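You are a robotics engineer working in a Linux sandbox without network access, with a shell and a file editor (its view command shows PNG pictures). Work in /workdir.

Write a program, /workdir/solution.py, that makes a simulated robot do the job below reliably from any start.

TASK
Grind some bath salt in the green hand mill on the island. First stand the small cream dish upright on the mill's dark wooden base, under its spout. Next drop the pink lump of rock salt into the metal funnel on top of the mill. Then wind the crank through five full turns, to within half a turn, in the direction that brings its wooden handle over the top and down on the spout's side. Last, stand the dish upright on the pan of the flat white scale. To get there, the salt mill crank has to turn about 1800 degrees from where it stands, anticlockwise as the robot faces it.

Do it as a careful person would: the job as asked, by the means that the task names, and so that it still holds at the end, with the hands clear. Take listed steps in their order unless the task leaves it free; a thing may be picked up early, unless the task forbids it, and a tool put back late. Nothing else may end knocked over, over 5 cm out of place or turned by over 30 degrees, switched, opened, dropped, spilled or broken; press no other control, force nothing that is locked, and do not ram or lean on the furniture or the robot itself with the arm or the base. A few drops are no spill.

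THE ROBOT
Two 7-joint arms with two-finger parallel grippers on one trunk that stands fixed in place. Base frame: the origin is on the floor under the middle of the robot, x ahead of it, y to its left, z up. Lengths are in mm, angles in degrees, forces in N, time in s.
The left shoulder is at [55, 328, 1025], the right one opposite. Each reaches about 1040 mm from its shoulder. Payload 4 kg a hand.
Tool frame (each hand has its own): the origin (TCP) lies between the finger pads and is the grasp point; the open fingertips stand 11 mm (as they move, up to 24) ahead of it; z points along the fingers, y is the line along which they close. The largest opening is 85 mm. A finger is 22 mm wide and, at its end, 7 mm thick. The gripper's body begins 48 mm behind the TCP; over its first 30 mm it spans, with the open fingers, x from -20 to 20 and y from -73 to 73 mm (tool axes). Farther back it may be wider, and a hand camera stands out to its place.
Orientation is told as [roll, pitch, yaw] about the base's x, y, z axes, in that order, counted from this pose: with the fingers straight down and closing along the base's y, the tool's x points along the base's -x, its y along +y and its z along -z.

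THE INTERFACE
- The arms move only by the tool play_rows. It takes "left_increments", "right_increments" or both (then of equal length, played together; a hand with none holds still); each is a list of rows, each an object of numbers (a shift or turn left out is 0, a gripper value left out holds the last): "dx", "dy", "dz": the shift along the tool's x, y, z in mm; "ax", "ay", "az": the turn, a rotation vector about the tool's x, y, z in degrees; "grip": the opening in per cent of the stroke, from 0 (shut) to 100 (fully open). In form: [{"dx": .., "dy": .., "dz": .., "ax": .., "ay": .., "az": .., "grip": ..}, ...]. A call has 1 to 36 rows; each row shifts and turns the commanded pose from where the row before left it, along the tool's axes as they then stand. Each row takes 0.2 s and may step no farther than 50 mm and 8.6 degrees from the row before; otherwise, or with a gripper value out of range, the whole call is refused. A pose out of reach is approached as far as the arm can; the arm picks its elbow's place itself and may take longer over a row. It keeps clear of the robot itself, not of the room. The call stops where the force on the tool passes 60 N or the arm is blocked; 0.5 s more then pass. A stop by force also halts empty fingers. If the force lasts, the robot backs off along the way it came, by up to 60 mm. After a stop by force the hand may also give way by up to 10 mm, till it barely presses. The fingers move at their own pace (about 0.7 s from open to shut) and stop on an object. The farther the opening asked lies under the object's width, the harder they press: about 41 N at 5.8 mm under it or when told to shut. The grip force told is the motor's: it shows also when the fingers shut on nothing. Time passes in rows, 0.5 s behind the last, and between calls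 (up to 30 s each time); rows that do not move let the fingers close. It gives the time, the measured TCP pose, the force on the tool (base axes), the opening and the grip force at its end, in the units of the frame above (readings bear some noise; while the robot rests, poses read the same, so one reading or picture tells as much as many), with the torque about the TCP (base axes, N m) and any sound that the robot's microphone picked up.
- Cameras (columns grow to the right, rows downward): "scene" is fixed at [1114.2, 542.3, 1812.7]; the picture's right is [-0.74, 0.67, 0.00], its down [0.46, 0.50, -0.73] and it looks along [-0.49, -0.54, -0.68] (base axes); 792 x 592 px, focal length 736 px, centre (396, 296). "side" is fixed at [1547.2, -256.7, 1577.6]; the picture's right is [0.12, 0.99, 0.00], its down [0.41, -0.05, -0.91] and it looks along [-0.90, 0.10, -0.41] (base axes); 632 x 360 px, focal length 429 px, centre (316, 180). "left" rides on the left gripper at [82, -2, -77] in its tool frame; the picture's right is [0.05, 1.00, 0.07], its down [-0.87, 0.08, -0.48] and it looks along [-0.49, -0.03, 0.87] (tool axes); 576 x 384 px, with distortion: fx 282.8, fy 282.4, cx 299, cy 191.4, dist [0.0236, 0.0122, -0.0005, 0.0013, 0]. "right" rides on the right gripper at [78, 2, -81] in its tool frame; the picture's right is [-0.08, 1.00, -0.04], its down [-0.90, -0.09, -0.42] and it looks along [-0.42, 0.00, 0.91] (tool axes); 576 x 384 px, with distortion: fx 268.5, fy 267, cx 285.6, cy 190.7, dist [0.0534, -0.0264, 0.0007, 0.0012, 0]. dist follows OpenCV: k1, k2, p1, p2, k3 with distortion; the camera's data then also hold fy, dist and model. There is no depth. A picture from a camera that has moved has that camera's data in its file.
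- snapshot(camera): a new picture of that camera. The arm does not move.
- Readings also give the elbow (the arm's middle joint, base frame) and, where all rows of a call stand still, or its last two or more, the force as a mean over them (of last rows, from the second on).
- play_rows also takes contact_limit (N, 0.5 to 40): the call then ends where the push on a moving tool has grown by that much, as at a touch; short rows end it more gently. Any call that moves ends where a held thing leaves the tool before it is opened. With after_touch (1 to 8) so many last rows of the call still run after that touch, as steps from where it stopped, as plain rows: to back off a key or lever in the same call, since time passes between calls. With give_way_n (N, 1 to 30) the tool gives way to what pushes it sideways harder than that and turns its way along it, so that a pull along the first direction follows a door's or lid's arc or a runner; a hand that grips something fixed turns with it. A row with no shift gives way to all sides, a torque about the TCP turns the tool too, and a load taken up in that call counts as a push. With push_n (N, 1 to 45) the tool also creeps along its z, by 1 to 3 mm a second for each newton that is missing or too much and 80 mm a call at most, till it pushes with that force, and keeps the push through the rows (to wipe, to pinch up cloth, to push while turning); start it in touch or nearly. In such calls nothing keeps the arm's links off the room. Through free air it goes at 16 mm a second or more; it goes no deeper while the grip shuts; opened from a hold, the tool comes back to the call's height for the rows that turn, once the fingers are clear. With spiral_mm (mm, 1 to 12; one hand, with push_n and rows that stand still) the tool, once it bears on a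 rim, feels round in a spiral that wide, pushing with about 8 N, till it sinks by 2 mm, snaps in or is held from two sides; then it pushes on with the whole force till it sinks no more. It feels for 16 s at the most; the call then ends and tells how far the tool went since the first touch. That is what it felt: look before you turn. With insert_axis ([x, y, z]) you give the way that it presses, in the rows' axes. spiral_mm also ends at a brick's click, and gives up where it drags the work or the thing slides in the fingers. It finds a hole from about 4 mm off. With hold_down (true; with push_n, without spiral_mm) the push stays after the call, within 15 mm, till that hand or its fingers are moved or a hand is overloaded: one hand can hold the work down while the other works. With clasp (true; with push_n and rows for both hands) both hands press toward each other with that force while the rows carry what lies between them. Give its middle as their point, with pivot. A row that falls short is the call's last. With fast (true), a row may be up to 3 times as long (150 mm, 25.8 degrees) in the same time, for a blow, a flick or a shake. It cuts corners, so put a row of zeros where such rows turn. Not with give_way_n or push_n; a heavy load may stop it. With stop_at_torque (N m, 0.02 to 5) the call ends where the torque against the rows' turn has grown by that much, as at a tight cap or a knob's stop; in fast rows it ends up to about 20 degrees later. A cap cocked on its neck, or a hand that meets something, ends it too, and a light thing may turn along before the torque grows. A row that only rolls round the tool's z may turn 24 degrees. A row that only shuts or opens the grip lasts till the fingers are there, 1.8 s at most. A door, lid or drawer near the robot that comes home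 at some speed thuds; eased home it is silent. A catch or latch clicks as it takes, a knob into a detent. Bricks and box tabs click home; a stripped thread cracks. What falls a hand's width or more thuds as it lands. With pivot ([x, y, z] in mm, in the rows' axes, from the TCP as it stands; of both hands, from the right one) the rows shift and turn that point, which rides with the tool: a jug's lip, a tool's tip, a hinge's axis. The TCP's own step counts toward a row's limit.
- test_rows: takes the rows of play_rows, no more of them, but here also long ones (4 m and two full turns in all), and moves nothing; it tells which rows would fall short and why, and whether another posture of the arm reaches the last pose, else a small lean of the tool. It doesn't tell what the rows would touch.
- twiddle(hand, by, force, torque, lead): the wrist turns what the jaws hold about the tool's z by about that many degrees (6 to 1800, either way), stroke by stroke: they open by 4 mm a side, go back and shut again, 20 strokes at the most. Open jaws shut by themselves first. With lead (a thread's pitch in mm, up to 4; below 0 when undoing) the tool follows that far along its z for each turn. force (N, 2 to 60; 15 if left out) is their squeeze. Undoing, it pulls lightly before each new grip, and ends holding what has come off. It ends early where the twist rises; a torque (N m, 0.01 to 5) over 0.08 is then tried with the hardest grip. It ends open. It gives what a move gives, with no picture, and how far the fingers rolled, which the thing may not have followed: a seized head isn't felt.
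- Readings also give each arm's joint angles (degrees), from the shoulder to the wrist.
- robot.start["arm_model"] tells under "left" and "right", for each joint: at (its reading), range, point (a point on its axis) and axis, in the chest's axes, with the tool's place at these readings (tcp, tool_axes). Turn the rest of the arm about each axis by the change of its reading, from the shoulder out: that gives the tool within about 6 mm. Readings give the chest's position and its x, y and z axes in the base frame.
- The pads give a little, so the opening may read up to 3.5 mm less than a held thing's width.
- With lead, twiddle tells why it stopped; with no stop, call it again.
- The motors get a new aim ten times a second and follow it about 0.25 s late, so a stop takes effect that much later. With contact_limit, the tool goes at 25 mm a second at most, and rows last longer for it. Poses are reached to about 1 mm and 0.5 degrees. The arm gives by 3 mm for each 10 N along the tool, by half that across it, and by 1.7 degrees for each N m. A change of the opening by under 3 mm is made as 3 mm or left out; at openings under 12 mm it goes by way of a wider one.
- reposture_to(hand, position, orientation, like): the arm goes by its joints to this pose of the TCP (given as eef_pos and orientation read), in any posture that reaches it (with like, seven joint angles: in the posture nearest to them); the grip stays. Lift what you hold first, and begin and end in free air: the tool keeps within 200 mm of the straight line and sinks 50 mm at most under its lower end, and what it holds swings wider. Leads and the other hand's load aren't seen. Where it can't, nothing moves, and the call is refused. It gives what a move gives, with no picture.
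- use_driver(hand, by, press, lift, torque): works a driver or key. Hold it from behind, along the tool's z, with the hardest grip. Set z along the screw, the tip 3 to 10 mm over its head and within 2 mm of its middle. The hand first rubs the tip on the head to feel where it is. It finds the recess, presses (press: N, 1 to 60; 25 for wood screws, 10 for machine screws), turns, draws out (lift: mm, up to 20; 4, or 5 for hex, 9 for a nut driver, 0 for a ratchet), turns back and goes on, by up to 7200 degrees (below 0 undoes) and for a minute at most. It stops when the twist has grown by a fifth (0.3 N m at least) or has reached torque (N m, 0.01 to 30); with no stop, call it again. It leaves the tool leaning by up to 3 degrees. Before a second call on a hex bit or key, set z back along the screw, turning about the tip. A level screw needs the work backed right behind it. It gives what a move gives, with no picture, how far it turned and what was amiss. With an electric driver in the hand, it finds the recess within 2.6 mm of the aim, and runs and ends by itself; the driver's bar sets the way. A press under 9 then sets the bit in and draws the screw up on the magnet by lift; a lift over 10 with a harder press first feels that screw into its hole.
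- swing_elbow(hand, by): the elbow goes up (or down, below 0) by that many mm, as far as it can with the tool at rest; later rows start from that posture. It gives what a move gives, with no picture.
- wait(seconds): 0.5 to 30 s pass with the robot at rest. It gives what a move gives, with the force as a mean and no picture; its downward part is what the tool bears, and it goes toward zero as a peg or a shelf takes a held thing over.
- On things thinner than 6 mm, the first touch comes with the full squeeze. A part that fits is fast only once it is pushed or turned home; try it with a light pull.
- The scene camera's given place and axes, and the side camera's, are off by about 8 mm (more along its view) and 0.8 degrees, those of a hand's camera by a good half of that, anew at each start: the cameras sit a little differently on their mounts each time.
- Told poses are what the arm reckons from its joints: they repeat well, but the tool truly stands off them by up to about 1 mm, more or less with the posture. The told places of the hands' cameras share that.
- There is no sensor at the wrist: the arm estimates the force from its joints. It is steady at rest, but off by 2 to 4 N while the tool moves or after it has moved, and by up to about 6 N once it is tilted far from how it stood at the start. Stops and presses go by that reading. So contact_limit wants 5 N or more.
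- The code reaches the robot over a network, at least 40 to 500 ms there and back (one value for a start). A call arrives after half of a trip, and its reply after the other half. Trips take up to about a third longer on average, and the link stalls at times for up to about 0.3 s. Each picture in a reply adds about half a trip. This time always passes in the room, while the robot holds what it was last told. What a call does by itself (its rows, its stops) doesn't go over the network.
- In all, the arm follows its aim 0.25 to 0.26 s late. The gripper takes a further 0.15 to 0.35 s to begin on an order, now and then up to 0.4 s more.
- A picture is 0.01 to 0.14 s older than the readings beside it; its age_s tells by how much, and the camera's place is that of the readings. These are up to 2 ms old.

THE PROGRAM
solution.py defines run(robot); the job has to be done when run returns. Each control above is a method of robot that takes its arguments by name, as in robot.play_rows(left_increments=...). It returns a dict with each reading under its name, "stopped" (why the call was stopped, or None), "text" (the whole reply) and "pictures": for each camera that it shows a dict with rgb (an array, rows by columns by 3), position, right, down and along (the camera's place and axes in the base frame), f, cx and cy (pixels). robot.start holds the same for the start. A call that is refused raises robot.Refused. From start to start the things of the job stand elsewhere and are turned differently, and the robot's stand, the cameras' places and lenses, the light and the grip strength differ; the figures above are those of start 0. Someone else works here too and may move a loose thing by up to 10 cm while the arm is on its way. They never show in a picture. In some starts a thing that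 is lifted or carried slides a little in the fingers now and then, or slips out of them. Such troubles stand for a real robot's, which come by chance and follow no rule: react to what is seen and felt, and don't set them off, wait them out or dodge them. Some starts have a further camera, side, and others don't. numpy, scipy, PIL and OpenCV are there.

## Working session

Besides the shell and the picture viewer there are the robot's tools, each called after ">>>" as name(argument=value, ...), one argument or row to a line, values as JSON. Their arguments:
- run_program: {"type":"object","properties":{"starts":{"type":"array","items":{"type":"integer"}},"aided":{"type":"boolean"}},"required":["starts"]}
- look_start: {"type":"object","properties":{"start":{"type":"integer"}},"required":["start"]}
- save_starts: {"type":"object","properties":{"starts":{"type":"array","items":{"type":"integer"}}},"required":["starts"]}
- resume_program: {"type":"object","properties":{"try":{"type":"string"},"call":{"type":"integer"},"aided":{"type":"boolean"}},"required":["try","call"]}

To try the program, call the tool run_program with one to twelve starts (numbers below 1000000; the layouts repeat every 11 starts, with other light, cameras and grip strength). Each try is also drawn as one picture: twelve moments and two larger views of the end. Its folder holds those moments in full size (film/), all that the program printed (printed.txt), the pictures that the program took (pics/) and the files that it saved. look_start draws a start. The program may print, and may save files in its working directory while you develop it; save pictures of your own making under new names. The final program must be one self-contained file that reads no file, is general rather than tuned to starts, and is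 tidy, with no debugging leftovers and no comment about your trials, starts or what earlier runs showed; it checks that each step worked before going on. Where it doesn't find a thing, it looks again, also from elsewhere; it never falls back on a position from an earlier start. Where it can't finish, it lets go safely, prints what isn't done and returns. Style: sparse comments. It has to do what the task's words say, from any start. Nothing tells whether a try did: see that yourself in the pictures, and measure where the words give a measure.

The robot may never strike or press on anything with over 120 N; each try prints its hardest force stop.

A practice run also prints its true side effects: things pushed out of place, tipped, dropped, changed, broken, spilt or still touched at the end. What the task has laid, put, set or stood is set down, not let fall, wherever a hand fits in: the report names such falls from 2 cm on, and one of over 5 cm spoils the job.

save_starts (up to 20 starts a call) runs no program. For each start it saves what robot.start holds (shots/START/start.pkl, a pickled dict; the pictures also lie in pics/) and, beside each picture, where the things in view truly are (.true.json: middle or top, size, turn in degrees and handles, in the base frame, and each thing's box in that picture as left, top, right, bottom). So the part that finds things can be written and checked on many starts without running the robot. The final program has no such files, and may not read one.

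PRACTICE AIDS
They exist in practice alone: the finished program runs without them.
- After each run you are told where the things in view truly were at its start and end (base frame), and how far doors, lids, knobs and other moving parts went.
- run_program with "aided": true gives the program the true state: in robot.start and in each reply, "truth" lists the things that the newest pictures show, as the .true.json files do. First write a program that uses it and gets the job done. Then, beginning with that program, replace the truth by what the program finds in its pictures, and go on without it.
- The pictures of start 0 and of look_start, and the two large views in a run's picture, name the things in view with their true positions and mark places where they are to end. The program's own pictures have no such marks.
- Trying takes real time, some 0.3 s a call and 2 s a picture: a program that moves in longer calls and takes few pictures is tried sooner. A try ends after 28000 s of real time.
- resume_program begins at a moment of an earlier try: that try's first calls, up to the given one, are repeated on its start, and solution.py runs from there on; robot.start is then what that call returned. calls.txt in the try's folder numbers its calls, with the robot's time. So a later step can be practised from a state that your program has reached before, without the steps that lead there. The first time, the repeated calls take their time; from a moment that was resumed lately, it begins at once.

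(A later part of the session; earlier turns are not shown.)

>>> run_program(
  starts=[2,7,4,5,10,3],
  aided=true,
)

```text
start 2: the program ran to its end; ended at 696 s after 334 calls; force stops 0; side effects: none; picture: runs/019_start2/film.png
truly, at the start (base frame, mm): salt dish middle [543.0, -305.0, 912.0], turned 116.0 degrees; stand under the mill's chute top [687.0, -93.0, 907.0], turned -145.0 degrees; rock salt lump middle [463.0, -487.0, 901.0], turned -137.0 degrees; salt mill middle [711.0, -128.0, 1020.0], turned -145.0 degrees; salt mill crank middle [653.0, -217.0, 1119.0], turned to 0.0 degrees (shut 0.0, open 360.0); herb scale pan top [231.0, -739.0, 909.0], turned -139.0 degrees; granite pestle middle [258.0, -503.0, 909.0], turned 39.0 degrees; resin tear middle [569.0, -449.0, 904.0], turned 95.0 degrees; resin tear middle [550.0, -493.0, 904.0], turned 90.0 degrees; resin tear middle [530.0, -536.0, 904.0], turned 121.0 degrees; lump tray middle [572.0, -503.0, 900.0], turned -115.0 degrees; granite mortar middle [404.0, -618.0, 927.0], turned 41.0 degrees
truly, at the end (base frame, mm): salt dish middle [234.0, -738.0, 930.0], turned 120.0 degrees; stand under the mill's chute top [687.0, -93.0, 907.0], turned -146.0 degrees; rock salt lump middle [12677.0, 48199.0, -100008.0], turned 9.0 degrees; salt mill middle [711.0, -129.0, 1020.0], turned -146.0 degrees; salt mill crank middle [651.0, -217.0, 1119.0], turned to 1800.0 degrees (shut 0.0, open 360.0); herb scale pan top [231.0, -739.0, 909.0], turned -139.0 degrees; granite mortar middle [404.0, -618.0, 927.0], turned 41.0 degrees; granite pestle middle [258.0, -503.0, 909.0], turned 39.0 degrees
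truly, parts that move: salt mill crank turns from 0 (shut) to 360 (open) degrees: 0 at the start, 0 to 1800 on the way, 1800 at the end; herb scale tare button slides from 0 (shut) to 2 (open) mm: -0 at the start, -0 to -0 on the way, -0 at the end; sachets drawer slides from 0 (shut) to 274 (open) mm: 0 at the start, 0 to 0 on the way, 0 at the end; salt drawer slides from 0 (shut) to 274 (open) mm: 0 at the start, 0 to 0 on the way, 0 at the end; labels drawer slides from 0 (shut) to 274 (open) mm: -0 at the start, -0 to -0 on the way, -0 at the end; sealer arm turns from 0 (shut) to 20 (open) degrees: -0 at the start, -0 to -0 on the way, -0 at the end

start 7: the program ran to its end; ended at 533 s after 266 calls; force stops 0; side effects: none; picture: runs/019_start7/film.png
truly, at the start (base frame, mm): salt dish middle [542.0, -51.0, 912.0], turned 83.0 degrees; stand under the mill's chute top [561.0, 313.0, 908.0], turned -74.0 degrees; rock salt lump middle [672.0, 134.0, 902.0], turned -61.0 degrees; salt mill middle [602.0, 325.0, 1020.0], turned -74.0 degrees; salt mill crank middle [668.0, 241.0, 1119.0], turned to -0.0 degrees (shut 0.0, open 360.0); herb scale pan top [653.0, -410.0, 910.0], turned -97.0 degrees; granite pestle middle [515.0, -216.0, 910.0], turned 81.0 degrees; herb scale tare button middle [543.0, -452.0, 911.0], slid to -0.0 (shut 0.0, open 2.0); herb scale middle [635.0, -408.0, 901.0], turned -97.0 degrees; open tea sachet middle [474.0, -600.0, 897.0]; granite mortar middle [700.0, -204.0, 928.0], turned 83.0 degrees; open bath salt sachet middle [464.0, -679.0, 897.0]
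truly, at the end (base frame, mm): salt dish middle [558.0, 314.0, 928.0], turned 77.0 degrees; stand under the mill's chute top [561.0, 313.0, 908.0], turned -74.0 degrees; rock salt lump middle [632.0, 323.0, 1094.0], turned 47.0 degrees; salt mill middle [602.0, 325.0, 1020.0], turned -74.0 degrees; salt mill crank middle [668.0, 241.0, 1119.0], turned to 0.0 degrees (shut 0.0, open 360.0); herb scale pan top [653.0, -410.0, 910.0], turned -97.0 degrees; open tea sachet middle [474.0, -600.0, 897.0]
truly, parts that move: salt mill crank turns from 0 (shut) to 360 (open) degrees: -0 at the start, -0 to -0 on the way, 0 at the end; herb scale tare button slides from 0 (shut) to 2 (open) mm: -0 at the start, -0 to -0 on the way, -0 at the end; sealer arm turns from 0 (shut) to 20 (open) degrees: -0 at the start, -0 to -0 on the way, -0 at the end; salt drawer slides from 0 (shut) to 274 (open) mm: 0 at the start, 0 to 0 on the way, 0 at the end; sachets drawer slides from 0 (shut) to 274 (open) mm: 0 at the start, 0 to 0 on the way, 0 at the end; labels drawer slides from 0 (shut) to 274 (open) mm: -0 at the start, -0 to -0 on the way, -0 at the end

start 4: the program ran to its end; ended at 638 s after 332 calls; force stops 0; side effects: none; picture: runs/019_start4/film.png
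truly, at the start (base frame, mm): salt dish middle [565.0, 166.0, 920.0], turned 81.0 degrees; stand under the mill's chute top [632.0, 383.0, 916.0], turned -66.0 degrees; rock salt lump middle [593.0, 57.0, 910.0], turned 111.0 degrees; salt mill middle [671.0, 401.0, 1028.0], turned -66.0 degrees; salt mill crank middle [748.0, 327.0, 1127.0], turned to 0.0 degrees (shut 0.0, open 360.0); herb scale pan top [724.0, -311.0, 918.0], turned -92.0 degrees; herb scale tare button middle [618.0, -363.0, 919.0], slid to -0.0 (shut 0.0, open 2.0); open tea sachet middle [563.0, -516.0, 905.0]; granite pestle middle [570.0, -130.0, 917.0], turned 86.0 degrees; open bath salt sachet middle [560.0, -596.0, 905.0]; herb scale middle [706.0, -311.0, 909.0], turned -92.0 degrees; open foot soak sachet middle [557.0, -676.0, 905.0]
truly, at the end (base frame, mm): salt dish middle [720.0, -311.0, 938.0], turned 78.0 degrees; stand under the mill's chute top [633.0, 383.0, 916.0], turned -66.0 degrees; rock salt lump middle [-26563.0, 42176.0, -100000.0], turned -180.0 degrees; salt mill middle [672.0, 401.0, 1028.0], turned -66.0 degrees; salt mill crank middle [752.0, 329.0, 1127.0], turned to 1798.1 degrees (shut 0.0, open 360.0); herb scale pan top [724.0, -311.0, 918.0], turned -92.0 degrees
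truly, parts that move: salt mill crank turns from 0 (shut) to 360 (open) degrees: 0 at the start, 0 to 1798.1 on the way, 1798.1 at the end; herb scale tare button slides from 0 (shut) to 2 (open) mm: -0 at the start, -0 to -0 on the way, -0 at the end; sachets drawer slides from 0 (shut) to 274 (open) mm: 0 at the start, 0 to 0 on the way, 0 at the end; salt drawer slides from 0 (shut) to 274 (open) mm: 0 at the start, 0 to 0 on the way, 0 at the end; labels drawer slides from 0 (shut) to 274 (open) mm: -0 at the start, -0 to -0 on the way, -0 at the end; sealer arm turns from 0 (shut) to 20 (open) degrees: -0 at the start, -0 to -0 on the way, -0 at the end

start 5: the program ran to its end; ended at 689 s after 324 calls; force stops 0; side effects: none; picture: runs/019_start5/film.png
truly, at the start (base frame, mm): salt dish middle [541.0, -201.0, 921.0], turned -157.0 degrees; stand under the mill's chute top [715.0, -138.0, 916.0], turned -113.0 degrees; rock salt lump middle [627.0, -333.0, 910.0], turned 163.0 degrees; salt mill middle [755.0, -155.0, 1028.0], turned -113.0 degrees; salt mill crank middle [753.0, -262.0, 1127.0], turned to 0.0 degrees (shut 0.0, open 360.0); herb scale pan top [258.0, -710.0, 918.0], turned -135.0 degrees; granite pestle middle [272.0, -472.0, 918.0], turned 43.0 degrees; resin tear middle [551.0, -439.0, 913.0], turned 63.0 degrees; granite mortar middle [424.0, -578.0, 936.0], turned 45.0 degrees; resin tear middle [598.0, -433.0, 913.0], turned 32.0 degrees; lump tray middle [601.0, -458.0, 909.0], turned -173.0 degrees; resin tear middle [645.0, -426.0, 913.0], turned 37.0 degrees; herb scale middle [246.0, -697.0, 909.0], turned -135.0 degrees
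truly, at the end (base frame, mm): salt dish middle [259.0, -708.0, 939.0], turned -167.0 degrees; stand under the mill's chute top [718.0, -140.0, 916.0], turned -111.0 degrees; rock salt lump middle [9844.0, 48852.0, -99999.0], turned 41.0 degrees; salt mill middle [758.0, -155.0, 1028.0], turned -111.0 degrees; salt mill crank middle [761.0, -263.0, 1127.0], turned to 1798.6 degrees (shut 0.0, open 360.0); herb scale pan top [258.0, -710.0, 918.0], turned -135.0 degrees; granite mortar middle [424.0, -578.0, 936.0], turned 45.0 degrees; granite pestle middle [272.0, -472.0, 918.0], turned 43.0 degrees; sachet sealer plug middle [335.0, -887.0, 1026.0], turned -135.0 degrees; herb drier plug middle [501.0, -842.0, 1026.0], turned 45.0 degrees; herb scale middle [246.0, -697.0, 909.0], turned -135.0 degrees
truly, parts that move: salt mill crank turns from 0 (shut) to 360 (open) degrees: 0 at the start, 0 to 1798.6 on the way, 1798.6 at the end; herb scale tare button slides from 0 (shut) to 2 (open) mm: -0 at the start, -0 to -0 on the way, -0 at the end; sealer arm turns from 0 (shut) to 20 (open) degrees: -0 at the start, -0 to -0 on the way, -0 at the end; sachets drawer slides from 0 (shut) to 274 (open) mm: 0 at the start, 0 to 0 on the way, 0 at the end; labels drawer slides from 0 (shut) to 274 (open) mm: -0 at the start, -0 to -0 on the way, -0 at the end; salt drawer slides from 0 (shut) to 274 (open) mm: 0 at the start, 0 to 0 on the way, 0 at the end

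start 10: the program ran to its end; ended at 688 s after 345 calls; force stops 0; side effects: none; picture: runs/019_start10/film.png
truly, at the start (base frame, mm): salt dish middle [646.0, 292.0, 925.0], turned -96.0 degrees; stand under the mill's chute top [565.0, 458.0, 920.0], turned -87.0 degrees; rock salt lump middle [641.0, 197.0, 914.0], turned 62.0 degrees; salt mill middle [608.0, 460.0, 1033.0], turned -87.0 degrees; salt mill crank middle [652.0, 363.0, 1132.0], turned to 0.0 degrees (shut 0.0, open 360.0); herb scale pan top [726.0, -262.0, 922.0], turned -85.0 degrees; herb scale tare button middle [627.0, -325.0, 924.0], slid to -0.0 (shut 0.0, open 2.0); open tea sachet middle [588.0, -484.0, 910.0]; granite pestle middle [552.0, -99.0, 922.0], turned 93.0 degrees; open bath salt sachet middle [595.0, -563.0, 910.0]; herb scale middle [708.0, -263.0, 913.0], turned -85.0 degrees; open foot soak sachet middle [601.0, -643.0, 910.0]; resin tear middle [736.0, 193.0, 917.0], turned 105.0 degrees
truly, at the end (base frame, mm): salt dish middle [723.0, -261.0, 943.0], turned -65.0 degrees; stand under the mill's chute top [568.0, 458.0, 920.0], turned -86.0 degrees; rock salt lump middle [-31123.0, 38912.0, -99996.0], turned -46.0 degrees; salt mill middle [611.0, 461.0, 1033.0], turned -86.0 degrees; salt mill crank middle [656.0, 364.0, 1132.0], turned to 1801.2 degrees (shut 0.0, open 360.0); herb scale pan top [726.0, -262.0, 922.0], turned -85.0 degrees
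truly, parts that move: salt mill crank turns from 0 (shut) to 360 (open) degrees: 0 at the start, -0.2 to 1801.6 on the way, 1801.2 at the end; herb scale tare button slides from 0 (shut) to 2 (open) mm: -0 at the start, -0 to -0 on the way, -0 at the end; sachets drawer slides from 0 (shut) to 274 (open) mm: 0 at the start, 0 to 0 on the way, 0 at the end; sealer arm turns from 0 (shut) to 20 (open) degrees: -0 at the start, -0 to -0 on the way, -0 at the end

start 3: the program ran to its end; ended at 474 s after 246 calls; force stops 0; side effects: none; picture: runs/019_start3/film.png
truly, at the start (base frame, mm): salt dish middle [542.0, -506.0, 911.0], turned 153.0 degrees; stand under the mill's chute top [722.0, -319.0, 907.0], turned 148.0 degrees; rock salt lump middle [452.0, -553.0, 901.0], turned -1.0 degrees; salt mill middle [699.0, -356.0, 1019.0], turned 148.0 degrees; salt mill crank middle [594.0, -336.0, 1118.0], turned to 0.0 degrees (shut 0.0, open 360.0); herb scale pan top [316.0, -969.0, 909.0], turned -129.0 degrees; resin tear middle [554.0, -653.0, 904.0], turned 53.0 degrees
truly, at the end (base frame, mm): salt dish middle [722.0, -319.0, 927.0], turned 161.0 degrees; stand under the mill's chute top [722.0, -319.0, 907.0], turned 148.0 degrees; rock salt lump middle [761.0, -746.0, 899.0], turned 11.0 degrees; salt mill middle [699.0, -356.0, 1019.0], turned 148.0 degrees; salt mill crank middle [594.0, -336.0, 1118.0], turned to -0.0 degrees (shut 0.0, open 360.0); herb scale pan top [316.0, -969.0, 909.0], turned -129.0 degrees
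truly, parts that move: salt mill crank turns from 0 (shut) to 360 (open) degrees: 0 at the start, 0 to 0 on the way, -0 at the end; herb scale tare button slides from 0 (shut) to 2 (open) mm: -0 at the start, -0 to -0 on the way, -0 at the end; sachets drawer slides from 0 (shut) to 274 (open) mm: 0 at the start, 0 to 0 on the way, 0 at the end; labels drawer slides from 0 (shut) to 274 (open) mm: -0 at the start, -0 to -0 on the way, -0 at the end; salt drawer slides from 0 (shut) to 274 (open) mm: 0 at the start, 0 to 0 on the way, 0 at the end
```

```bash
cd /workdir; cat runs/019_start7/printed.txt | cut -c1-260 | tail -80; wc -l src/*.py
```

```text
[65] again 0.58 [-0.2 -0.2  0. ]
[65] funnel 68 0.04
   412.1 L 2 [548.7, 333.2, 1248.2] F [1.0, 1.3, -0.6] w 85.2 0.0 q [-19, 2, -17, 77, -3, 67, 8]  
   PIC 41 left achieve/lump_in_funnel/lump_is_in/look
[65] again 0.64 [-0.1  0.2  0. ]
[65] funnel 0 0.04
   415.0 L 2 [532.9, 333.9, 1323.4] F [1.8, 3.0, -0.1] w 85.2 0.1 q [-18, 3, -17, 62, -2, 81, 7]  
   PIC 42 left achieve/lump_in_funnel/locate_lump/search/look
[65] lump [([675.0, 10.0], 81), ([888.0, -64.0], 35)]
   418.0 L 3 [453.9, 333.0, 1334.0] F [3.1, 2.3, 0.0] w 85.2 0.2 q [-19, -21, -6, 93, -17, 57, 20]  
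   PIC 43 left achieve/lump_in_funnel/locate_lump/search/look
[66] lump [([674.0, 9.0], 76), ([528.0, -167.0], 35)]
   422.1 L 9 [500.1, 442.5, 1336.6] F [2.9, 1.7, -1.4] w 85.2 0.0 q [-30, 6, 18, 67, -51, 95, 4]  
   PIC 44 left achieve/lump_in_funnel/locate_lump/search/look
[66] lump [([536.0, -489.0], 49), ([890.0, -12.0], 40)]
   426.1 L 8 [346.3, 568.3, 1321.9] F [2.5, 0.6, -1.4] w 85.2 0.0 q [-26, -9, 10, 71, 3, 88, -3]  
   433.6 R 30 [551.8, 157.3, 1313.8] F [-0.4, 0.4, -0.4] w 85.2 0.0 q [24, 23, -25, 53, -5, 54, -25]  
   PIC 45 right achieve/lump_in_funnel/locate_lump/search/look
[67] lump [([610.0, 257.0], 81), ([565.0, 241.0], 33)]
   437.1 R 5 [619.8, 151.3, 1162.4] F [0.5, 0.3, 0.7] w 85.2 0.0 q [32, 34, -17, 53, 11, 54, -15]  
   PIC 46 right achieve/lump_in_funnel/locate_lump/search/look
[67] lump [([615.0, 305.0], 57), ([612.0, 258.0], 14)]
   445.6 R 31 [345.1, -569.1, 1320.3] F [1.2, 1.2, 1.0] w 85.2 0.0 q [-25, -9, 11, 71, 4, 88, -3]  
   447.0 R repose [347.0, -569.4, 1321.0] F [0.8, 0.0, 0.5] w 85.2 0.1 q [-36, -8, 3, 70, 1, 88, -1]  
   451.9 L 17 [629.2, 110.9, 1203.7] F [1.1, 1.3, 0.7] w 85.2 0.0 q [14, 27, -16, 48, 10, 82, -12]  
   PIC 47 left achieve/lump_in_funnel/locate_lump/search/look
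[68] lump [([678.0, 260.0], 6), ([744.0, -44.0], 4)]
   458.5 L 17 [349.4, 569.7, 1322.2] F [1.5, 1.7, -1.1] w 85.2 0.1 q [-28, -8, 9, 70, 3, 88, -2]  
   462.2 R 15 [604.0, -159.3, 1205.4] F [0.5, -0.3, 0.2] w 85.2 0.1 q [5, 22, -25, 55, 14, 82, -2]  
   PIC 48 right achieve/lump_in_funnel/locate_lump/search/look
[69] lump [([779.0, -71.0], 82), ([716.0, -500.0], 41)]
   465.4 R 4 [582.2, -326.7, 1208.7] F [1.3, 0.4, 2.3] w 85.2 0.0 q [-7, 16, -17, 62, 13, 83, -4]  
   PIC 49 right achieve/lump_in_funnel/locate_lump/search/look
[69] lump [([679.0, 4.0], 60), ([539.0, -394.0], 52)]
Trouble: the lump is not to be seen.
[69] STEP lump_in_funnel 5
   469.7 R 10 [346.8, -569.7, 1320.9] F [1.1, 0.4, 3.2] w 85.2 0.0 q [-33, -8, 5, 70, 1, 88, -1]  
   473.0 L 9 [568.0, 329.3, 1262.6] F [1.6, 0.2, -0.8] w 85.2 0.2 q [-6, 12, -8, 57, 3, 86, -7]  
   PIC 50 left achieve/lump_in_funnel/lump_is_in/look
[70] again 0.59 [ 0.5 -0.2  0. ]
[70] funnel 0 0.02
   476.3 L 2 [548.5, 332.1, 1248.2] F [2.2, 2.6, 0.9] w 85.2 0.1 q [-11, 1, -9, 78, -3, 67, 8]  
   PIC 51 left achieve/lump_in_funnel/lump_is_in/look
[70] again 0.65 [-0.4  0.3  0. ]
[70] funnel 0 0.05
   478.9 L 2 [533.5, 333.1, 1323.1] F [1.9, 1.8, -0.6] w 85.2 0.1 q [-10, 3, -8, 62, -2, 82, 7]  
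   PIC 52 left achieve/lump_in_funnel/locate_lump/search/look
[70] lump [([675.0, 9.0], 77), ([888.0, -62.0], 35)]
   481.9 L 3 [455.1, 333.5, 1334.8] F [5.9, 1.7, -0.6] w 85.2 0.2 q [-14, -21, -4, 92, -14, 56, 18]  
   PIC 53 left achieve/lump_in_funnel/locate_lump/search/look
[71] lump [([822.0, 208.0], 14), ([540.0, 423.0], 8)]
   486.0 L 9 [499.6, 443.0, 1336.4] F [2.5, 1.5, 0.4] w 85.2 0.1 q [-26, 6, 22, 67, -51, 95, 4]  
   PIC 54 left achieve/lump_in_funnel/locate_lump/search/look
[71] lump [([537.0, -487.0], 50), ([889.0, -17.0], 36)]
   489.8 L 7 [348.3, 569.6, 1321.2] F [1.1, 2.0, -1.0] w 85.2 0.1 q [-22, -8, 13, 70, 4, 88, -3]  
   491.2 L repose [347.3, 569.1, 1320.7] F [0.9, 1.4, -0.5] w 85.2 0.0 q [-38, -8, 1, 70, 0, 88, 0]  
   498.0 R 30 [554.1, 157.6, 1315.7] F [1.1, 0.5, -1.1] w 85.2 0.0 q [22, 24, -29, 52, -2, 55, -27]  
   PIC 55 right achieve/lump_in_funnel/locate_lump/search/look
[72] lump [([610.0, 257.0], 14), ([539.0, 241.0], 4)]
   501.3 R 5 [620.4, 150.7, 1162.5] F [1.1, 0.3, 0.6] w 85.2 0.0 q [29, 34, -23, 53, 16, 55, -18]  
   PIC 56 right achieve/lump_in_funnel/locate_lump/search/look
[72] lump [([615.0, 306.0], 53), ([612.0, 257.0], 14)]
   509.8 R 31 [345.2, -568.7, 1319.9] F [1.9, -0.5, 2.0] w 85.2 0.1 q [-27, -9, 10, 71, 2, 88, -2]  
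   514.1 L 17 [627.4, 112.2, 1203.1] F [2.4, 1.7, 1.2] w 85.2 0.0 q [8, 27, -25, 49, 13, 82, -3]  
   PIC 57 left achieve/lump_in_funnel/locate_lump/search/look
[73] lump [([542.0, 242.0], 6), ([678.0, 259.0], 5)]
   520.0 L 17 [347.7, 569.7, 1322.3] F [1.9, 1.8, -0.9] w 85.2 0.0 q [-34, -8, 4, 70, 1, 88, -1]  
   523.7 R 15 [605.5, -160.2, 1205.0] F [0.7, 0.5, 0.3] w 85.2 0.0 q [8, 22, -18, 55, 11, 82, 0]  
   PIC 58 right achieve/lump_in_funnel/locate_lump/search/look
[74] lump [([718.0, -501.0], 45), ([762.0, -318.0], 31)]
   527.6 R 4 [582.5, -325.8, 1207.4] F [0.4, 0.0, 1.0] w 85.2 0.1 q [-3, 16, -11, 63, 11, 82, -3]  
   PIC 59 right achieve/lump_in_funnel/locate_lump/search/look
[74] lump [([537.0, -393.0], 44), ([501.0, -266.0], 8)]
Trouble: the lump is not to be seen.
[74] STEP stand_clear 0
   532.5 R 10 [346.9, -569.9, 1320.6] F [0.4, 1.1, 1.2] w 85.2 0.2 q [-28, -8, 9, 70, 3, 89, -2]  
Not done: dropping the lump into the funnel; winding the crank through five turns; standing the dish on the scale.
SCENE mill [600.9 324.6 893.7] -73.7 0.998; SCENE crank [ 639.6  335.6 1045.3] -73.9 0.998; SCENE dish [557.7 313.5 909.6] 0.0 1.001; SCENE lump [ 622.1  331.6 1175.7] -0.2 1.0; SCENE scale [ 633.6 -407.8  892.3] -96.9 1.002; SCENE worktop [ 874.1 -437.   893.
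[74] END
                                                                                                                                                                                                                                                                    
   119 src/a_head.py
   148 src/a_shapes.py
   298 src/b_arm.py
    44 src/base0.py
   150 src/c_view.py
   264 src/d_find.py
    28 src/dbg.py
    25 src/e1.py
    30 src/e2.py
    36 src/e3.py
    73 src/e4.py
    41 src/e5.py
   194 src/e_scene.py
   425 src/f_job.py
    12 src/kin0.py
    41 src/old_solids.py
    15 src/resume.py
    10 src/x1.py
     6 src/x2.py
    22 src/x3.py
  1981 total
```

```bash
cd /workdir; cat src/f_job.py
```

```text
# ---------------------------------------------------------------- the job

TURNS = 5
BACK = shift(-55 * UP)
DOWN = make_pose(np.zeros(3), FINGERS_DOWN)
AZIMUTHS = turn(UP, np.arange(0, 360, 15))
DISH_OPENING, LUMP_OPENING, DROP_OPENING, HANDLE_OPENING = 32, 48, 38, 55
DISH_WIDTHS, LUMP_WIDTHS, HANDLE_WIDTHS = (2, 14), (14, 36), (18, 28)
PINCH_FROM, PINCH_MIDDLE, PINCH_TO = 55, 100, 145  # the crank's angle against the fingers, in each half turn
ROLLING = HANDLE.radii[0] * math.radians(PINCH_TO - PINCH_MIDDLE)
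DISH_BALLS = np.array([(*place, 12) for radius, z in ((37, 29), (23, 12))
                       for place in radius * heading(np.arange(0, 360, 36)) + z * UP])
LUMP_HOLD = Hold(26, shift(16 * UP), np.array([[0, 0, 0, 14.0]]))


def rim_pinch(lean, flip):
    """The tool in the dish's frame, with one finger inside its flared wall and one outside."""
    wall = shift([43.5, 0, 33]) @ turn([0, 1, 0], 12) @ turn(UP, -90) @ DOWN
    return wall @ turn([0, 1, 0], lean) @ turn(UP, flip) @ shift(-12 * UP)


LEANS, FLIPS = combinations(range(-60, 61, 15), (0, 180))
PINCHES = rim_pinch(LEANS, FLIPS)


class Job:
    def __init__(self, robot):
        self.driver = Driver(robot)
        self.scene = Scene(self.driver)
        self.engaged = None
        self.carrying = False
        self.wound = None

    def reach_cost(self, hand, poses, solids, opening):
        """Joints a little back from each pose, and the cost of going in from there."""
        joints, cost = self.driver.strain(hand, poses @ BACK, solids, opening)
        return joints, np.maximum(cost, self.driver.strain(hand, poses, solids, opening)[1])

    def come_to(self, hand, joints, opening):
        self.driver.grip(hand, opening)
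        self.driver.go(hand, joints, self.scene.solids())
        return [self.scene.snap(hand)]

    def seize(self, hand, pose, squeeze, widths):
        """Goes in along the fingers, shuts them and checks that they hold something of that width."""
        driver = self.driver
        driver.move(hand, [pose @ BACK])
        self.engaged = hand
        if driver.try_move(hand, [pose], 5, contact_limit=10):
            if norm(place_of(driver.pose(hand) - pose)) > 4:
                raise Trouble("the fingers met something on their way in")
            driver.move(hand, [driver.pose(hand) @ shift(-2 * UP)])
        driver.grip(hand, squeeze)
        self.check_hold(hand, widths)

    def check_hold(self, hand, widths):
        if not widths[0] < self.driver.opening(hand) < widths[1]:
            raise Trouble(f"the {hand} hand does not hold what it should")

    def release(self, hand, opening):
        self.driver.grip(hand, opening)
        self.engaged, self.carrying = None, False
        self.driver.move(hand, [self.driver.pose(hand) @ BACK], 12)

    def lift(self, hand, height):
        self.carrying = True
        self.driver.move(hand, [shift(height * UP) @ self.driver.pose(hand)], 8)

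    def carry(self, hand, path, thing, hold):
        if path is None:
            raise NoWay("there is no clear way for the load")
        dbg_path(self.scene, path @ hold.pose)  #DBG
        try:
            self.driver.run_along(hand, path, 25)
        finally:
            thing.pose = self.driver.pose(hand) @ hold.pose

    def lower(self, hand, pose):
        """Lowers the load till it is borne, which should be at that pose."""
        for limit in (5, 6, 8):
            touched = self.driver.try_move(hand, [shift(-7 * UP) @ pose], 1.5, contact_limit=limit)
            if not touched or place_of(self.driver.pose(hand) - pose)[2] < 4:
                break
        dbg('lowered', place_of(self.driver.pose(hand) - pose), touched)  #DBG

    def carry_path(self, hand, joints, hold, goals, solids):
        paths = (self.driver.carry_path(hand, joints, hold, goal, solids, self.scene.worktop) for goal in goals)
        return next((path for path in paths if path is not None), None)

    # The dish

    def pinch_costs(self, hand, place, solids):
        poses = shift(place) @ AZIMUTHS[:, None] @ PINCHES
        joints, cost = self.reach_cost(hand, poses, solids, DISH_OPENING)
        return joints, cost + (LEANS / 35) ** 2 - poses[..., 2, 0]

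    def dish_path(self, hand, joints, hold, goal, solids):
        ends = shift(goal) @ AZIMUTHS
        cost = self.reach_cost(hand, ends @ np.linalg.inv(hold.pose), solids, DISH_OPENING)[1]
        origin = self.driver.arms[hand].forward(joints)[0] @ hold.pose
        cost = cost + norm(rotation_vector(ends @ np.linalg.inv(origin))) / 60
        return self.carry_path(hand, joints, hold, [shift(18 * UP) @ ends[i] for i in ranked(cost, 3)[::2]], solids)

    def plan_pinch(self, place, goal):
        """A hand, its joints and its pose in the dish's frame with which it can take the dish to the goal."""
        solids, options = self.scene.solids(self.scene.dish), []
        swing = norm(rotation_vector(AZIMUTHS[:, None] @ np.linalg.inv(AZIMUTHS)))
        for hand in HANDS:
            joints, here = self.pinch_costs(hand, place, solids)
            cost = here + (self.pinch_costs(hand, goal, solids)[1] + swing[..., None] / 60).min(1)
            options += [(cost[i], hand, joints[i], AZIMUTHS[i[0]] @ PINCHES[i[1]]) for i in ranked(cost, 16)[::4]]
        for cost, hand, joints, pinch in sorted(options, key=lambda option: option[0]):
            lifted = self.driver.arms[hand].follow(joints, shift(place + 22 * UP) @ pinch)[0]
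            if self.dish_path(hand, lifted, Hold(6, np.linalg.inv(pinch), DISH_BALLS), goal, solids) is not None:
                dbg('pinch', hand, round(cost, 1), 'lean', round(180 - tilt_of(pinch)))  #DBG
                return hand, joints, pinch
        return None

    def plan_halfway(self, goal):
        """A place where the dish can stand between two grips, and the plan to get it there."""
        for place in self.scene.free_places(self.scene.dish):
            plan = self.plan_pinch(place, goal) and self.plan_pinch(self.scene.dish.place, place)
            if plan:
                return place, plan
        raise Trouble("neither hand can take the dish there")

    def held_dish(self, hand, pose):
        """Measures how the dish sits in the hand, given how it sat before."""
        view, tool = self.scene.snap(hand), self.driver.pose(hand)
        self.check_hold(hand, DISH_WIDTHS)
        expected = self.scene.dish.moved(tool @ pose)
        self.scene.dish = find_held_dish(view, expected, tool) or expected
        return Hold(6, np.linalg.inv(tool) @ self.scene.dish.pose, DISH_BALLS)

    def move_dish(self, goal, still_there):
        """Takes the dish to the goal, or to a place on the way; still_there tells from views where the goal now is."""
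        driver, scene = self.driver, self.scene
        planned = scene.dish.place
        plan = direct = self.plan_pinch(planned, goal)
        if not direct:
            goal, plan = self.plan_halfway(goal)
        hand, joints, pinch = plan
        views = self.come_to(hand, joints, DISH_OPENING)
        if not scene.spot_dish(views, scene.ground(planned, 130)) or norm(scene.dish.place - planned) > 8:
            raise Trouble("the dish is no longer where it was")
        self.seize(hand, shift(scene.dish.place) @ pinch, 0, DISH_WIDTHS)
        self.lift(hand, 22)
        hold, aim = self.held_dish(hand, np.linalg.inv(pinch)), planned
        while norm(goal - aim) > 6:
            aim, path = goal, self.dish_path(hand, driver.joints(hand), hold, goal, scene.solids(scene.dish))
            self.carry(hand, path, scene.dish, hold)
            hold = self.held_dish(hand, hold.pose)
            goal = still_there(scene.views[-1:]) if direct else goal
        standing = shift(goal) @ turn(UP, bearing(scene.dish.pose[:3, 0]))
        driver.move(hand, [shift(10 * UP) @ standing @ np.linalg.inv(hold.pose)], 8, 3)
        self.lower(hand, standing @ np.linalg.inv(hold.pose))
        self.release(hand, DISH_OPENING)
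        scene.dish.pose = standing
        if not scene.spot_dish([scene.snap(hand)], scene.ground(goal, 40)):
            scene.locate_dish()

    def stand_dish(self, place_in, tolerance):
        for _ in range(4):
            goal = place_in(self.scene.views[-1:])
            if norm(self.scene.dish.place - goal) < tolerance:
                return
            self.move_dish(goal, place_in)
        raise Trouble("the dish does not come to stand in its place")

    # The lump

    def best_reaches(self, hand, poses, solids, opening, extra):
        """The cost, the joints and the pose of those poses that suit the hand best."""
        joints, cost = self.reach_cost(hand, poses, solids, opening)
        return [((cost + extra)[i], joints[i], poses[i]) for i in ranked(cost + extra, 60)]

    def lump_picks(self, hand):
        """Grips on the lump; where it lies against something, they may cut into the margin drawn round that."""
        scene = self.scene
        azimuth, lean, aside = combinations(range(0, 360, 15), range(-50, 51, 10), (-6, 0, 6))
        poses = (shift(scene.lump.place + np.outer(np.abs(lean) / 10, UP)) @ turn(UP, azimuth)
                 @ shift(np.outer(aside, [1, 0, 0])) @ turn([0, 1, 0], lean) @ DOWN @ shift(-17 * UP))
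        for leeway in (0, 6, 12, 18):
            solids = scene.solids(scene.lump, scene.clutter) + [grown([scene.clutter], -leeway)]
            picks = self.best_reaches(hand, poses, solids, LUMP_OPENING, np.abs(lean) / 5 + np.abs(aside) / 2 + leeway)
            if picks:
                break
        return picks

    def around_funnel(self):
        scene = self.scene
        return scene.solids(scene.lump, scene.mill) + [Thing([BASE, funnel_wall, *HOUSING], scene.mill.pose, size=scene.mill.size)]

    def lump_drops(self, hand):
        azimuth, lean, roll, height = combinations(range(0, 360, 30), range(5, 56, 10), range(-90, 91, 45), (-28, -18, -8))
        poses = (shift(self.scene.mill.at(FUNNEL.b + np.outer(height, UP))) @ turn(UP, azimuth) @ turn([0, 1, 0], lean)
                 @ DOWN @ turn(UP, roll) @ np.linalg.inv(LUMP_HOLD.pose))
        return self.best_reaches(hand, poses, self.around_funnel(), DROP_OPENING, lean / 15 + height / 2)

    def bring_into_funnel(self, hand):
        driver, scene = self.driver, self.scene
        aim = scene.lump.place
        while norm(scene.mill.at(FUNNEL.b) - aim) > 6:
            aim, joints = scene.mill.at(FUNNEL.b), driver.joints(hand)
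            drops = sorted(self.lump_drops(hand), key=lambda drop: drop[0] + np.abs(drop[1] - joints).max() / 60)
            ends = [pose @ BACK @ LUMP_HOLD.pose for _, _, pose in drops[:12:3]]
            self.carry(hand, self.carry_path(hand, joints, LUMP_HOLD, ends, self.around_funnel()), scene.lump, LUMP_HOLD)
            scene.spot_mill([scene.snap(hand)])
            self.check_hold(hand, LUMP_WIDTHS)
        driver.try_move(hand, [driver.pose(hand) @ np.linalg.inv(BACK)], 5, contact_limit=8)

    def set_lump_halfway(self, hand):
        driver, scene = self.driver, self.scene
        axes = driver.pose(hand)[:3, :3]
        ends = [make_pose(place + 35 * UP, axes) for place in scene.free_places(scene.lump)]
        path = self.carry_path(hand, driver.joints(hand), LUMP_HOLD, ends, scene.solids(scene.lump))
        self.carry(hand, path, scene.lump, LUMP_HOLD)
        self.lower(hand, shift(-25 * UP) @ path[-1])

    def move_lump(self):
        """Drops the lump into the funnel, or leaves it for the other hand."""
        scene = self.scene
        planned = scene.lump.place
        drops = {hand: drop[0] for hand in HANDS for drop in self.lump_drops(hand)[:1]}
        options = [(cost + drops.get(hand, 100), hand, joints, pose)
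                   for hand in HANDS for cost, joints, pose in self.lump_picks(hand)[:1]]
        if not (options and drops):
            raise Trouble("neither hand can take the lump to the funnel")
        _, hand, joints, pose = min(options, key=lambda option: option[0])
        centre, outline, _ = trace_lump(*self.come_to(hand, joints, LUMP_OPENING), planned)
        if outline < 0.6 or norm(centre - planned) > 10:
            raise Trouble("the lump is no longer where it was")
        self.seize(hand, shift(centre - planned) @ pose, 10, LUMP_WIDTHS)
        self.lift(hand, 30)
        self.check_hold(hand, LUMP_WIDTHS)
        if hand in drops:
            self.bring_into_funnel(hand)
        else:
            self.set_lump_halfway(hand)
        self.release(hand, DROP_OPENING)

    # The crank

    def still_to_wind(self):
        return 360 * TURNS - self.wound

    def phase(self, grip):
        """The fingers' direction in the crank's plane, and how far the crank has been wound past it."""
        axes = self.scene.crank.pose[:3, :3]
        fingers = unit(grip[..., :3, 2] @ axes * [0, 1, 1])
        return fingers @ axes.T, np.sign(self.still_to_wind()) * bearing(fingers[..., ::-1])

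    def round_crank(self, grip, tuck, angles):
        """Tool poses that follow the handle as it is wound on by these angles. Pinched, the handle rolls along
        the pads, so the hand gains on it. Where the fingers point outward they draw back by the tuck."""
        fingers, phase = self.phase(grip)
        pinches = [PINCH_FROM, PINCH_TO, PINCH_FROM + 180, PINCH_TO + 180]
        depth = (ROLLING * np.interp(phase + angles, pinches, [1, -1, -1, 1], period=360)
                 - tuck * np.interp(phase + angles, [-35, -20, 25, 45], [0, 1, 1, 0], period=360))
        handle = apply(turn([np.sign(self.still_to_wind()), 0, 0], angles), [HANDLE.b])[..., 0, :]
        return shift(self.scene.crank.at(handle) + depth[..., None] * fingers) @ grip

    def plan_crank(self):
        """A hand, its joints, a grip and a tuck with which it can follow the handle all the way round."""
        scene, options = self.scene, []
        lean, roll, flip, inward, tuck = combinations(range(10, 71, 10), range(-105, 106, 15), (0, 180), (12, 24), (0, 11))
        grips = (make_pose(np.zeros(3), scene.mill.pose[:3, :3]) @ shift(np.outer(-inward, [1, 0, 0]))
                 @ turn([1, 0, 0], roll) @ turn([0, 1, 0], lean) @ DOWN @ turn(UP, flip) @ shift(-9 * UP))
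        pad_left = (fingertip(22) - 9) * np.cos(np.radians(lean)) + 11 * np.sin(np.radians(lean)) - ROLLING
        solids = scene.solids(scene.crank) + [Thing([Cone([65, 0, 0], [75, 0, 0], THROW + 6)], scene.crank.pose)]
        for hand in HANDS:
            joints, cost = self.reach_cost(hand, self.round_crank(grips, tuck, 0), solids, HANDLE_OPENING)
            for angle in range(0, 360, 15):
                fine = np.isfinite(cost)
                there, strain = self.driver.strain(hand, self.round_crank(grips[fine], tuck[fine], angle), solids, 27)
                straight_wrist = 4 * np.exp(-(there[:, 5] / 25) ** 2)
                cost[fine] = np.maximum(cost[fine], strain + straight_wrist)
            cost += 40 / pad_left + tuck / 10 - inward / 40 - 0.5 * grips[:, 2, 0]
            options += [(cost[i], hand, joints[i], grips[i], tuck[i]) for i in ranked(cost, 1)]
            dbg('crank plan', hand, [(round(cost[i], 1), lean[i], roll[i], flip[i], inward[i], tuck[i]) for i in ranked(cost, 1)])  #DBG
        if not options:
            raise Trouble("neither hand can follow the crank round")
        return min(options, key=lambda option: option[0])[1:]

    def pinched_stroke(self, hand, aim, poses, width):
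        """Leads the pinched handle through the poses, giving way along the crank; returns the last aim."""
        driver, hub = self.driver, self.scene.crank.pose
        spokes = unit((place_of(poses - poses[0]) + THROW * hub[:3, 2]))
        for i in range(0, len(poses) - 1, 2):
            self.check_hold(hand, (width - 1.5, width + 3))
            poses = shift(place_of(driver.pose(hand) - poses[i]) @ spokes[i] * spokes[i]) @ poses
            dbg('   give', place_of(driver.pose(hand) - aim) @ np.array([hub[:3, 0], np.cross(spokes[i], hub[:3, 0]), spokes[i]]).T)  #DBG
            stopped = driver.try_move(hand, poses[i + 1:i + 3], origin=aim)
            aim = driver.pose(hand) if stopped else poses[i + 2]
            # The handle's turning in the fingers can be mistaken for its loss.
            if stopped and "left the tool" not in stopped or norm(place_of(driver.pose(hand) - aim)) > 15:
                raise Trouble("the crank does not follow the hand")
        self.check_hold(hand, (width - 1.5, width + 3))
        return aim

    def wind(self):
        """Slack fingers push the handle where it moves across them, and pinch it where it moves along them."""
        driver, scene, crank = self.driver, self.scene, self.scene.crank
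        hand, joints, grip, tuck = self.plan_crank()
        planned = scene.mill.at(SHAFT + HANDLE.b)
        scene.spot_mill(self.come_to(hand, joints, HANDLE_OPENING))
        if norm(scene.mill.at(SHAFT + HANDLE.b) - planned) > 12:
            raise Trouble("the mill is no longer where it was")
        aim, across = self.round_crank(grip, tuck, 0), grip[:3, 1]
        self.seize(hand, aim, 17, HANDLE_WIDTHS)
        width, pinched = driver.opening(hand), False
        driver.grip(hand, width + 4)
        while abs(left := self.still_to_wind()) > 1:
            phase = self.phase(grip)[1] % 180
            end = next(end for end in (PINCH_FROM, PINCH_MIDDLE, PINCH_TO, PINCH_FROM + 180) if end > phase + 5)
            if pinched != (PINCH_FROM < end <= PINCH_TO):
                pinched = not pinched
                driver.grip(hand, width - 3.5 if pinched else width + 4)
            stroke = np.clip(left, phase - end, end - phase)
            poses = self.round_crank(grip, tuck, np.linspace(0, abs(stroke), 7))
            if pinched:
                aim = self.pinched_stroke(hand, aim, poses, width)
            else:
                driver.move(hand, poses, origin=aim)
                aim = poses[-1]
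            felt = place_of(driver.pose(hand) - poses[-1]) @ across if end == PINCH_MIDDLE else 0
            crank.pose = shift(0.6 * felt * across) @ crank.pose @ turn([1, 0, 0], stroke)
            self.wound += stroke
            dbg('   stroke', round(self.wound), end, round(felt, 1))  #DBG
        self.release(hand, HANDLE_OPENING)

    # The steps; each checks its outcome, and can be taken up again after trouble.

    def survey(self, again):
        self.scene = Scene(self.driver)
        for hand, side in zip(HANDS, (1, -1)):
            if not again:
                raised = shift(50 * UP) @ self.driver.pose(hand)
                self.driver.try_move(hand, [raised, shift([330, 335 * side, max(1240, raised[2, 3])]) @ DOWN])
                self.driver.repose(hand, self.driver.arms[hand].posture(0, -8, 70, 88))
            self.driver.grip(hand, STROKE)
        self.scene.explore()

    def dish_under_spout(self, again):
        if again:
            self.scene.locate_dish()
        self.stand_dish(self.scene.under_spout, 10)

    def lump_in_funnel(self, again):
        scene = self.scene
        if not scene.lump_is_in():
            if again:
                scene.locate_lump()
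            self.move_lump()
            if not scene.lump_is_in():
                raise Trouble("the lump is not in the funnel yet")
        scene.lump = None

    def turns_are_made(self):
        """Corrects the count by how the crank is seen to stand, and tells whether it is full."""
        scene = self.scene
        reckoned = bearing(scene.crank.pose[2, 2:0:-1])
        scene.locate_mill()
        seen = bearing(scene.crank.pose[2, 2:0:-1])
        change = wrap(seen - reckoned)
        if abs(reckoned) < 20 and abs(seen) > 150:  # a crank that falls from the top swings past the bottom
            change = seen - math.copysign(360, seen) - reckoned
        self.wound = 0.0 if self.wound is None else self.wound + change
        dbg('wound', self.wound)  #DBG
        return abs(self.still_to_wind()) < 30

    def five_turns(self, again):
        if not self.turns_are_made():
            if not self.scene.spot_dish(self.scene.views[-2:], self.scene.ground(self.scene.mill.at(STAND), 40)):
                self.scene.locate_dish()
            self.stand_dish(self.scene.under_spout, 15)
            self.wind()
            if not self.turns_are_made():
                raise Trouble("the crank does not stand at five turns")

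    def dish_on_scale(self, again):
        self.scene.locate_scale()
        self.scene.locate_dish()
        self.stand_dish(self.scene.on_pan, 20)

    def let_go(self):
        """Sets down whatever is still carried, opens the hand and draws it back."""
        driver, hand = self.driver, self.engaged
        if not hand:
            return
        if self.carrying and driver.opening(hand) > 2 and driver.state[f"{hand}_gripper_force"] > 5:
            height = self.scene.worktop.local(place_of(driver.pose(hand)))[2]
            driver.try_move(hand, [shift(-height * UP) @ driver.pose(hand)], 2.5, contact_limit=6)
        self.release(hand, driver.opening(hand) + 26)

    def stand_clear(self, again):
        for hand in sorted(HANDS, key=lambda hand: self.driver.pose(hand)[2, 3]):
            self.driver.park(hand, self.scene.solids())

    def achieve(self, step, attempts):
        for attempt in range(attempts):
            try:
                self.let_go()
                dbg('STEP', step.__name__, attempt)  #DBG
                step(attempt > 0)
                return True
            except (Trouble, self.driver.robot.Refused) as trouble:
                print(f"Trouble: {trouble}.")
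            except Exception:  #DBG
                import traceback; print('Trouble', traceback.format_exc()); return False  #DBG
        return False


def run(robot):
    job = Job(robot)
    steps = [(job.survey, 2, "finding the things"),
             (job.dish_under_spout, 6, "standing the dish under the spout"),
             (job.lump_in_funnel, 6, "dropping the lump into the funnel"),
             (job.five_turns, 6, "winding the crank through five turns"),
             (job.dish_on_scale, 6, "standing the dish on the scale")]
    while steps and job.achieve(*steps[0][:2]):
        steps.pop(0)
    undone = [name for _, _, name in steps] + ([] if job.achieve(job.stand_clear, 3) else ["taking the arms back"])
    print(f"Not done: {'; '.join(undone)}." if undone else "Done.")
    dbg_end(job)  #DBG
```

```bash
cd /workdir; grep -n -E "STEP|Trouble|funnel|INJ|inject" runs/019_start7/printed.txt | grep -v PIC | cut -c1-200 | head -60; cat t17.py
```

```text
1:[0] STEP survey 0
49:[17] STEP dish_under_spout 0
62:Trouble INJECTED ('dish_under_spout', 'lift') [485.9, -44.0, 984.4]
63:Trouble: the left arm stopped (left the tool).
66:[23] STEP dish_under_spout 1
86:Trouble INJECTED ('dish_under_spout', 'carry') [520.3, 108.1, 982.1]
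87:Trouble: the left arm stopped (left the tool).
90:[34] STEP dish_under_spout 2
121:[47] STEP lump_in_funnel 0
131:Trouble INJECTED ('lump_in_funnel', 'lift') [671.5, 135.7, 980.2]
132:Trouble: the left arm stopped (left the tool).
135:[47] STEP lump_in_funnel 1
152:Trouble INJECTED ('lump_in_funnel', 'carry') [581.6, 155.7, 1029.4]
153:Trouble: the left arm stopped (left the tool).
156:[53] STEP lump_in_funnel 2
179:[59] funnel 0 0.02
183:[59] funnel 0 0.03
184:Trouble: the lump is not in the funnel yet.
185:[59] STEP lump_in_funnel 3
189:[59] funnel 0 0.01
193:[60] funnel 0 0.04
222:Trouble: the lump is not to be seen.
223:[64] STEP lump_in_funnel 4
228:[65] funnel 68 0.04
232:[65] funnel 0 0.04
261:Trouble: the lump is not to be seen.
262:[69] STEP lump_in_funnel 5
267:[70] funnel 0 0.02
271:[70] funnel 0 0.05
300:Trouble: the lump is not to be seen.
301:[74] STEP stand_clear 0
303:Not done: dropping the lump into the funnel; winding the crank through five turns; standing the dish on the scale.
import glob,pickle,sys
from devsol import *
TH=(0.01,0.02,0.03,0.04,0.05,0.06)
tiles=[]
for d in sorted(glob.glob('runs/0*_start*')):
    if d[5:8]<(sys.argv[1] if len(sys.argv)>1 else '008'): continue
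    try: sh,cal=pickle.load(open(d+'/shots.pkl','rb'))
    except Exception: continue
    o=[]
    for i,x in enumerate(sh):
        if 'lump_is_in' not in x['tag']: continue
        c=Camera(x['pic'],x['tool']); c.pose=cal[x['cam']]; view=View(c,x['pic']['rgb'],camera_pose(x['pic']),x['opening'])
        p,k=sh[min(i+1,len(sh)-1)]['things']['mill']; mill=Thing(MILL,p,None,k)
        rgb=view.colours(mill.at(patch(FUNNEL.a + 18 * UP, 28, 1)))[0]; inside=tint(rgb)
        metal = tint(view.colours(mill.at(ring(FUNNEL.b - 15 * UP, 52)))[0])
        red = inside[..., 0] - np.percentile(metal[:, 0], 25); bright = inside[..., 2] - np.percentile(inside[..., 2], 35)
        o.append(x['tag'][0]+'/'.join(str(ndimage.binary_opening((red > t) & (bright > 0.3), iterations=4).sum()) for t in TH))
        t=cv2.resize(rgb,(114,114)).clip(0,255).astype(np.uint8); cv2.putText(t,d[14:]+x['tag'][0],(1,10),0,.35,(0,255,0)); tiles.append(t)
    print(d[5:],*o)
while len(tiles)%10: tiles.append(0*tiles[0])
cv2.imwrite('v/a.png',np.vstack([np.hstack(tiles[i:i+10]) for i in range(0,len(tiles),10)])[...,::-1])
```

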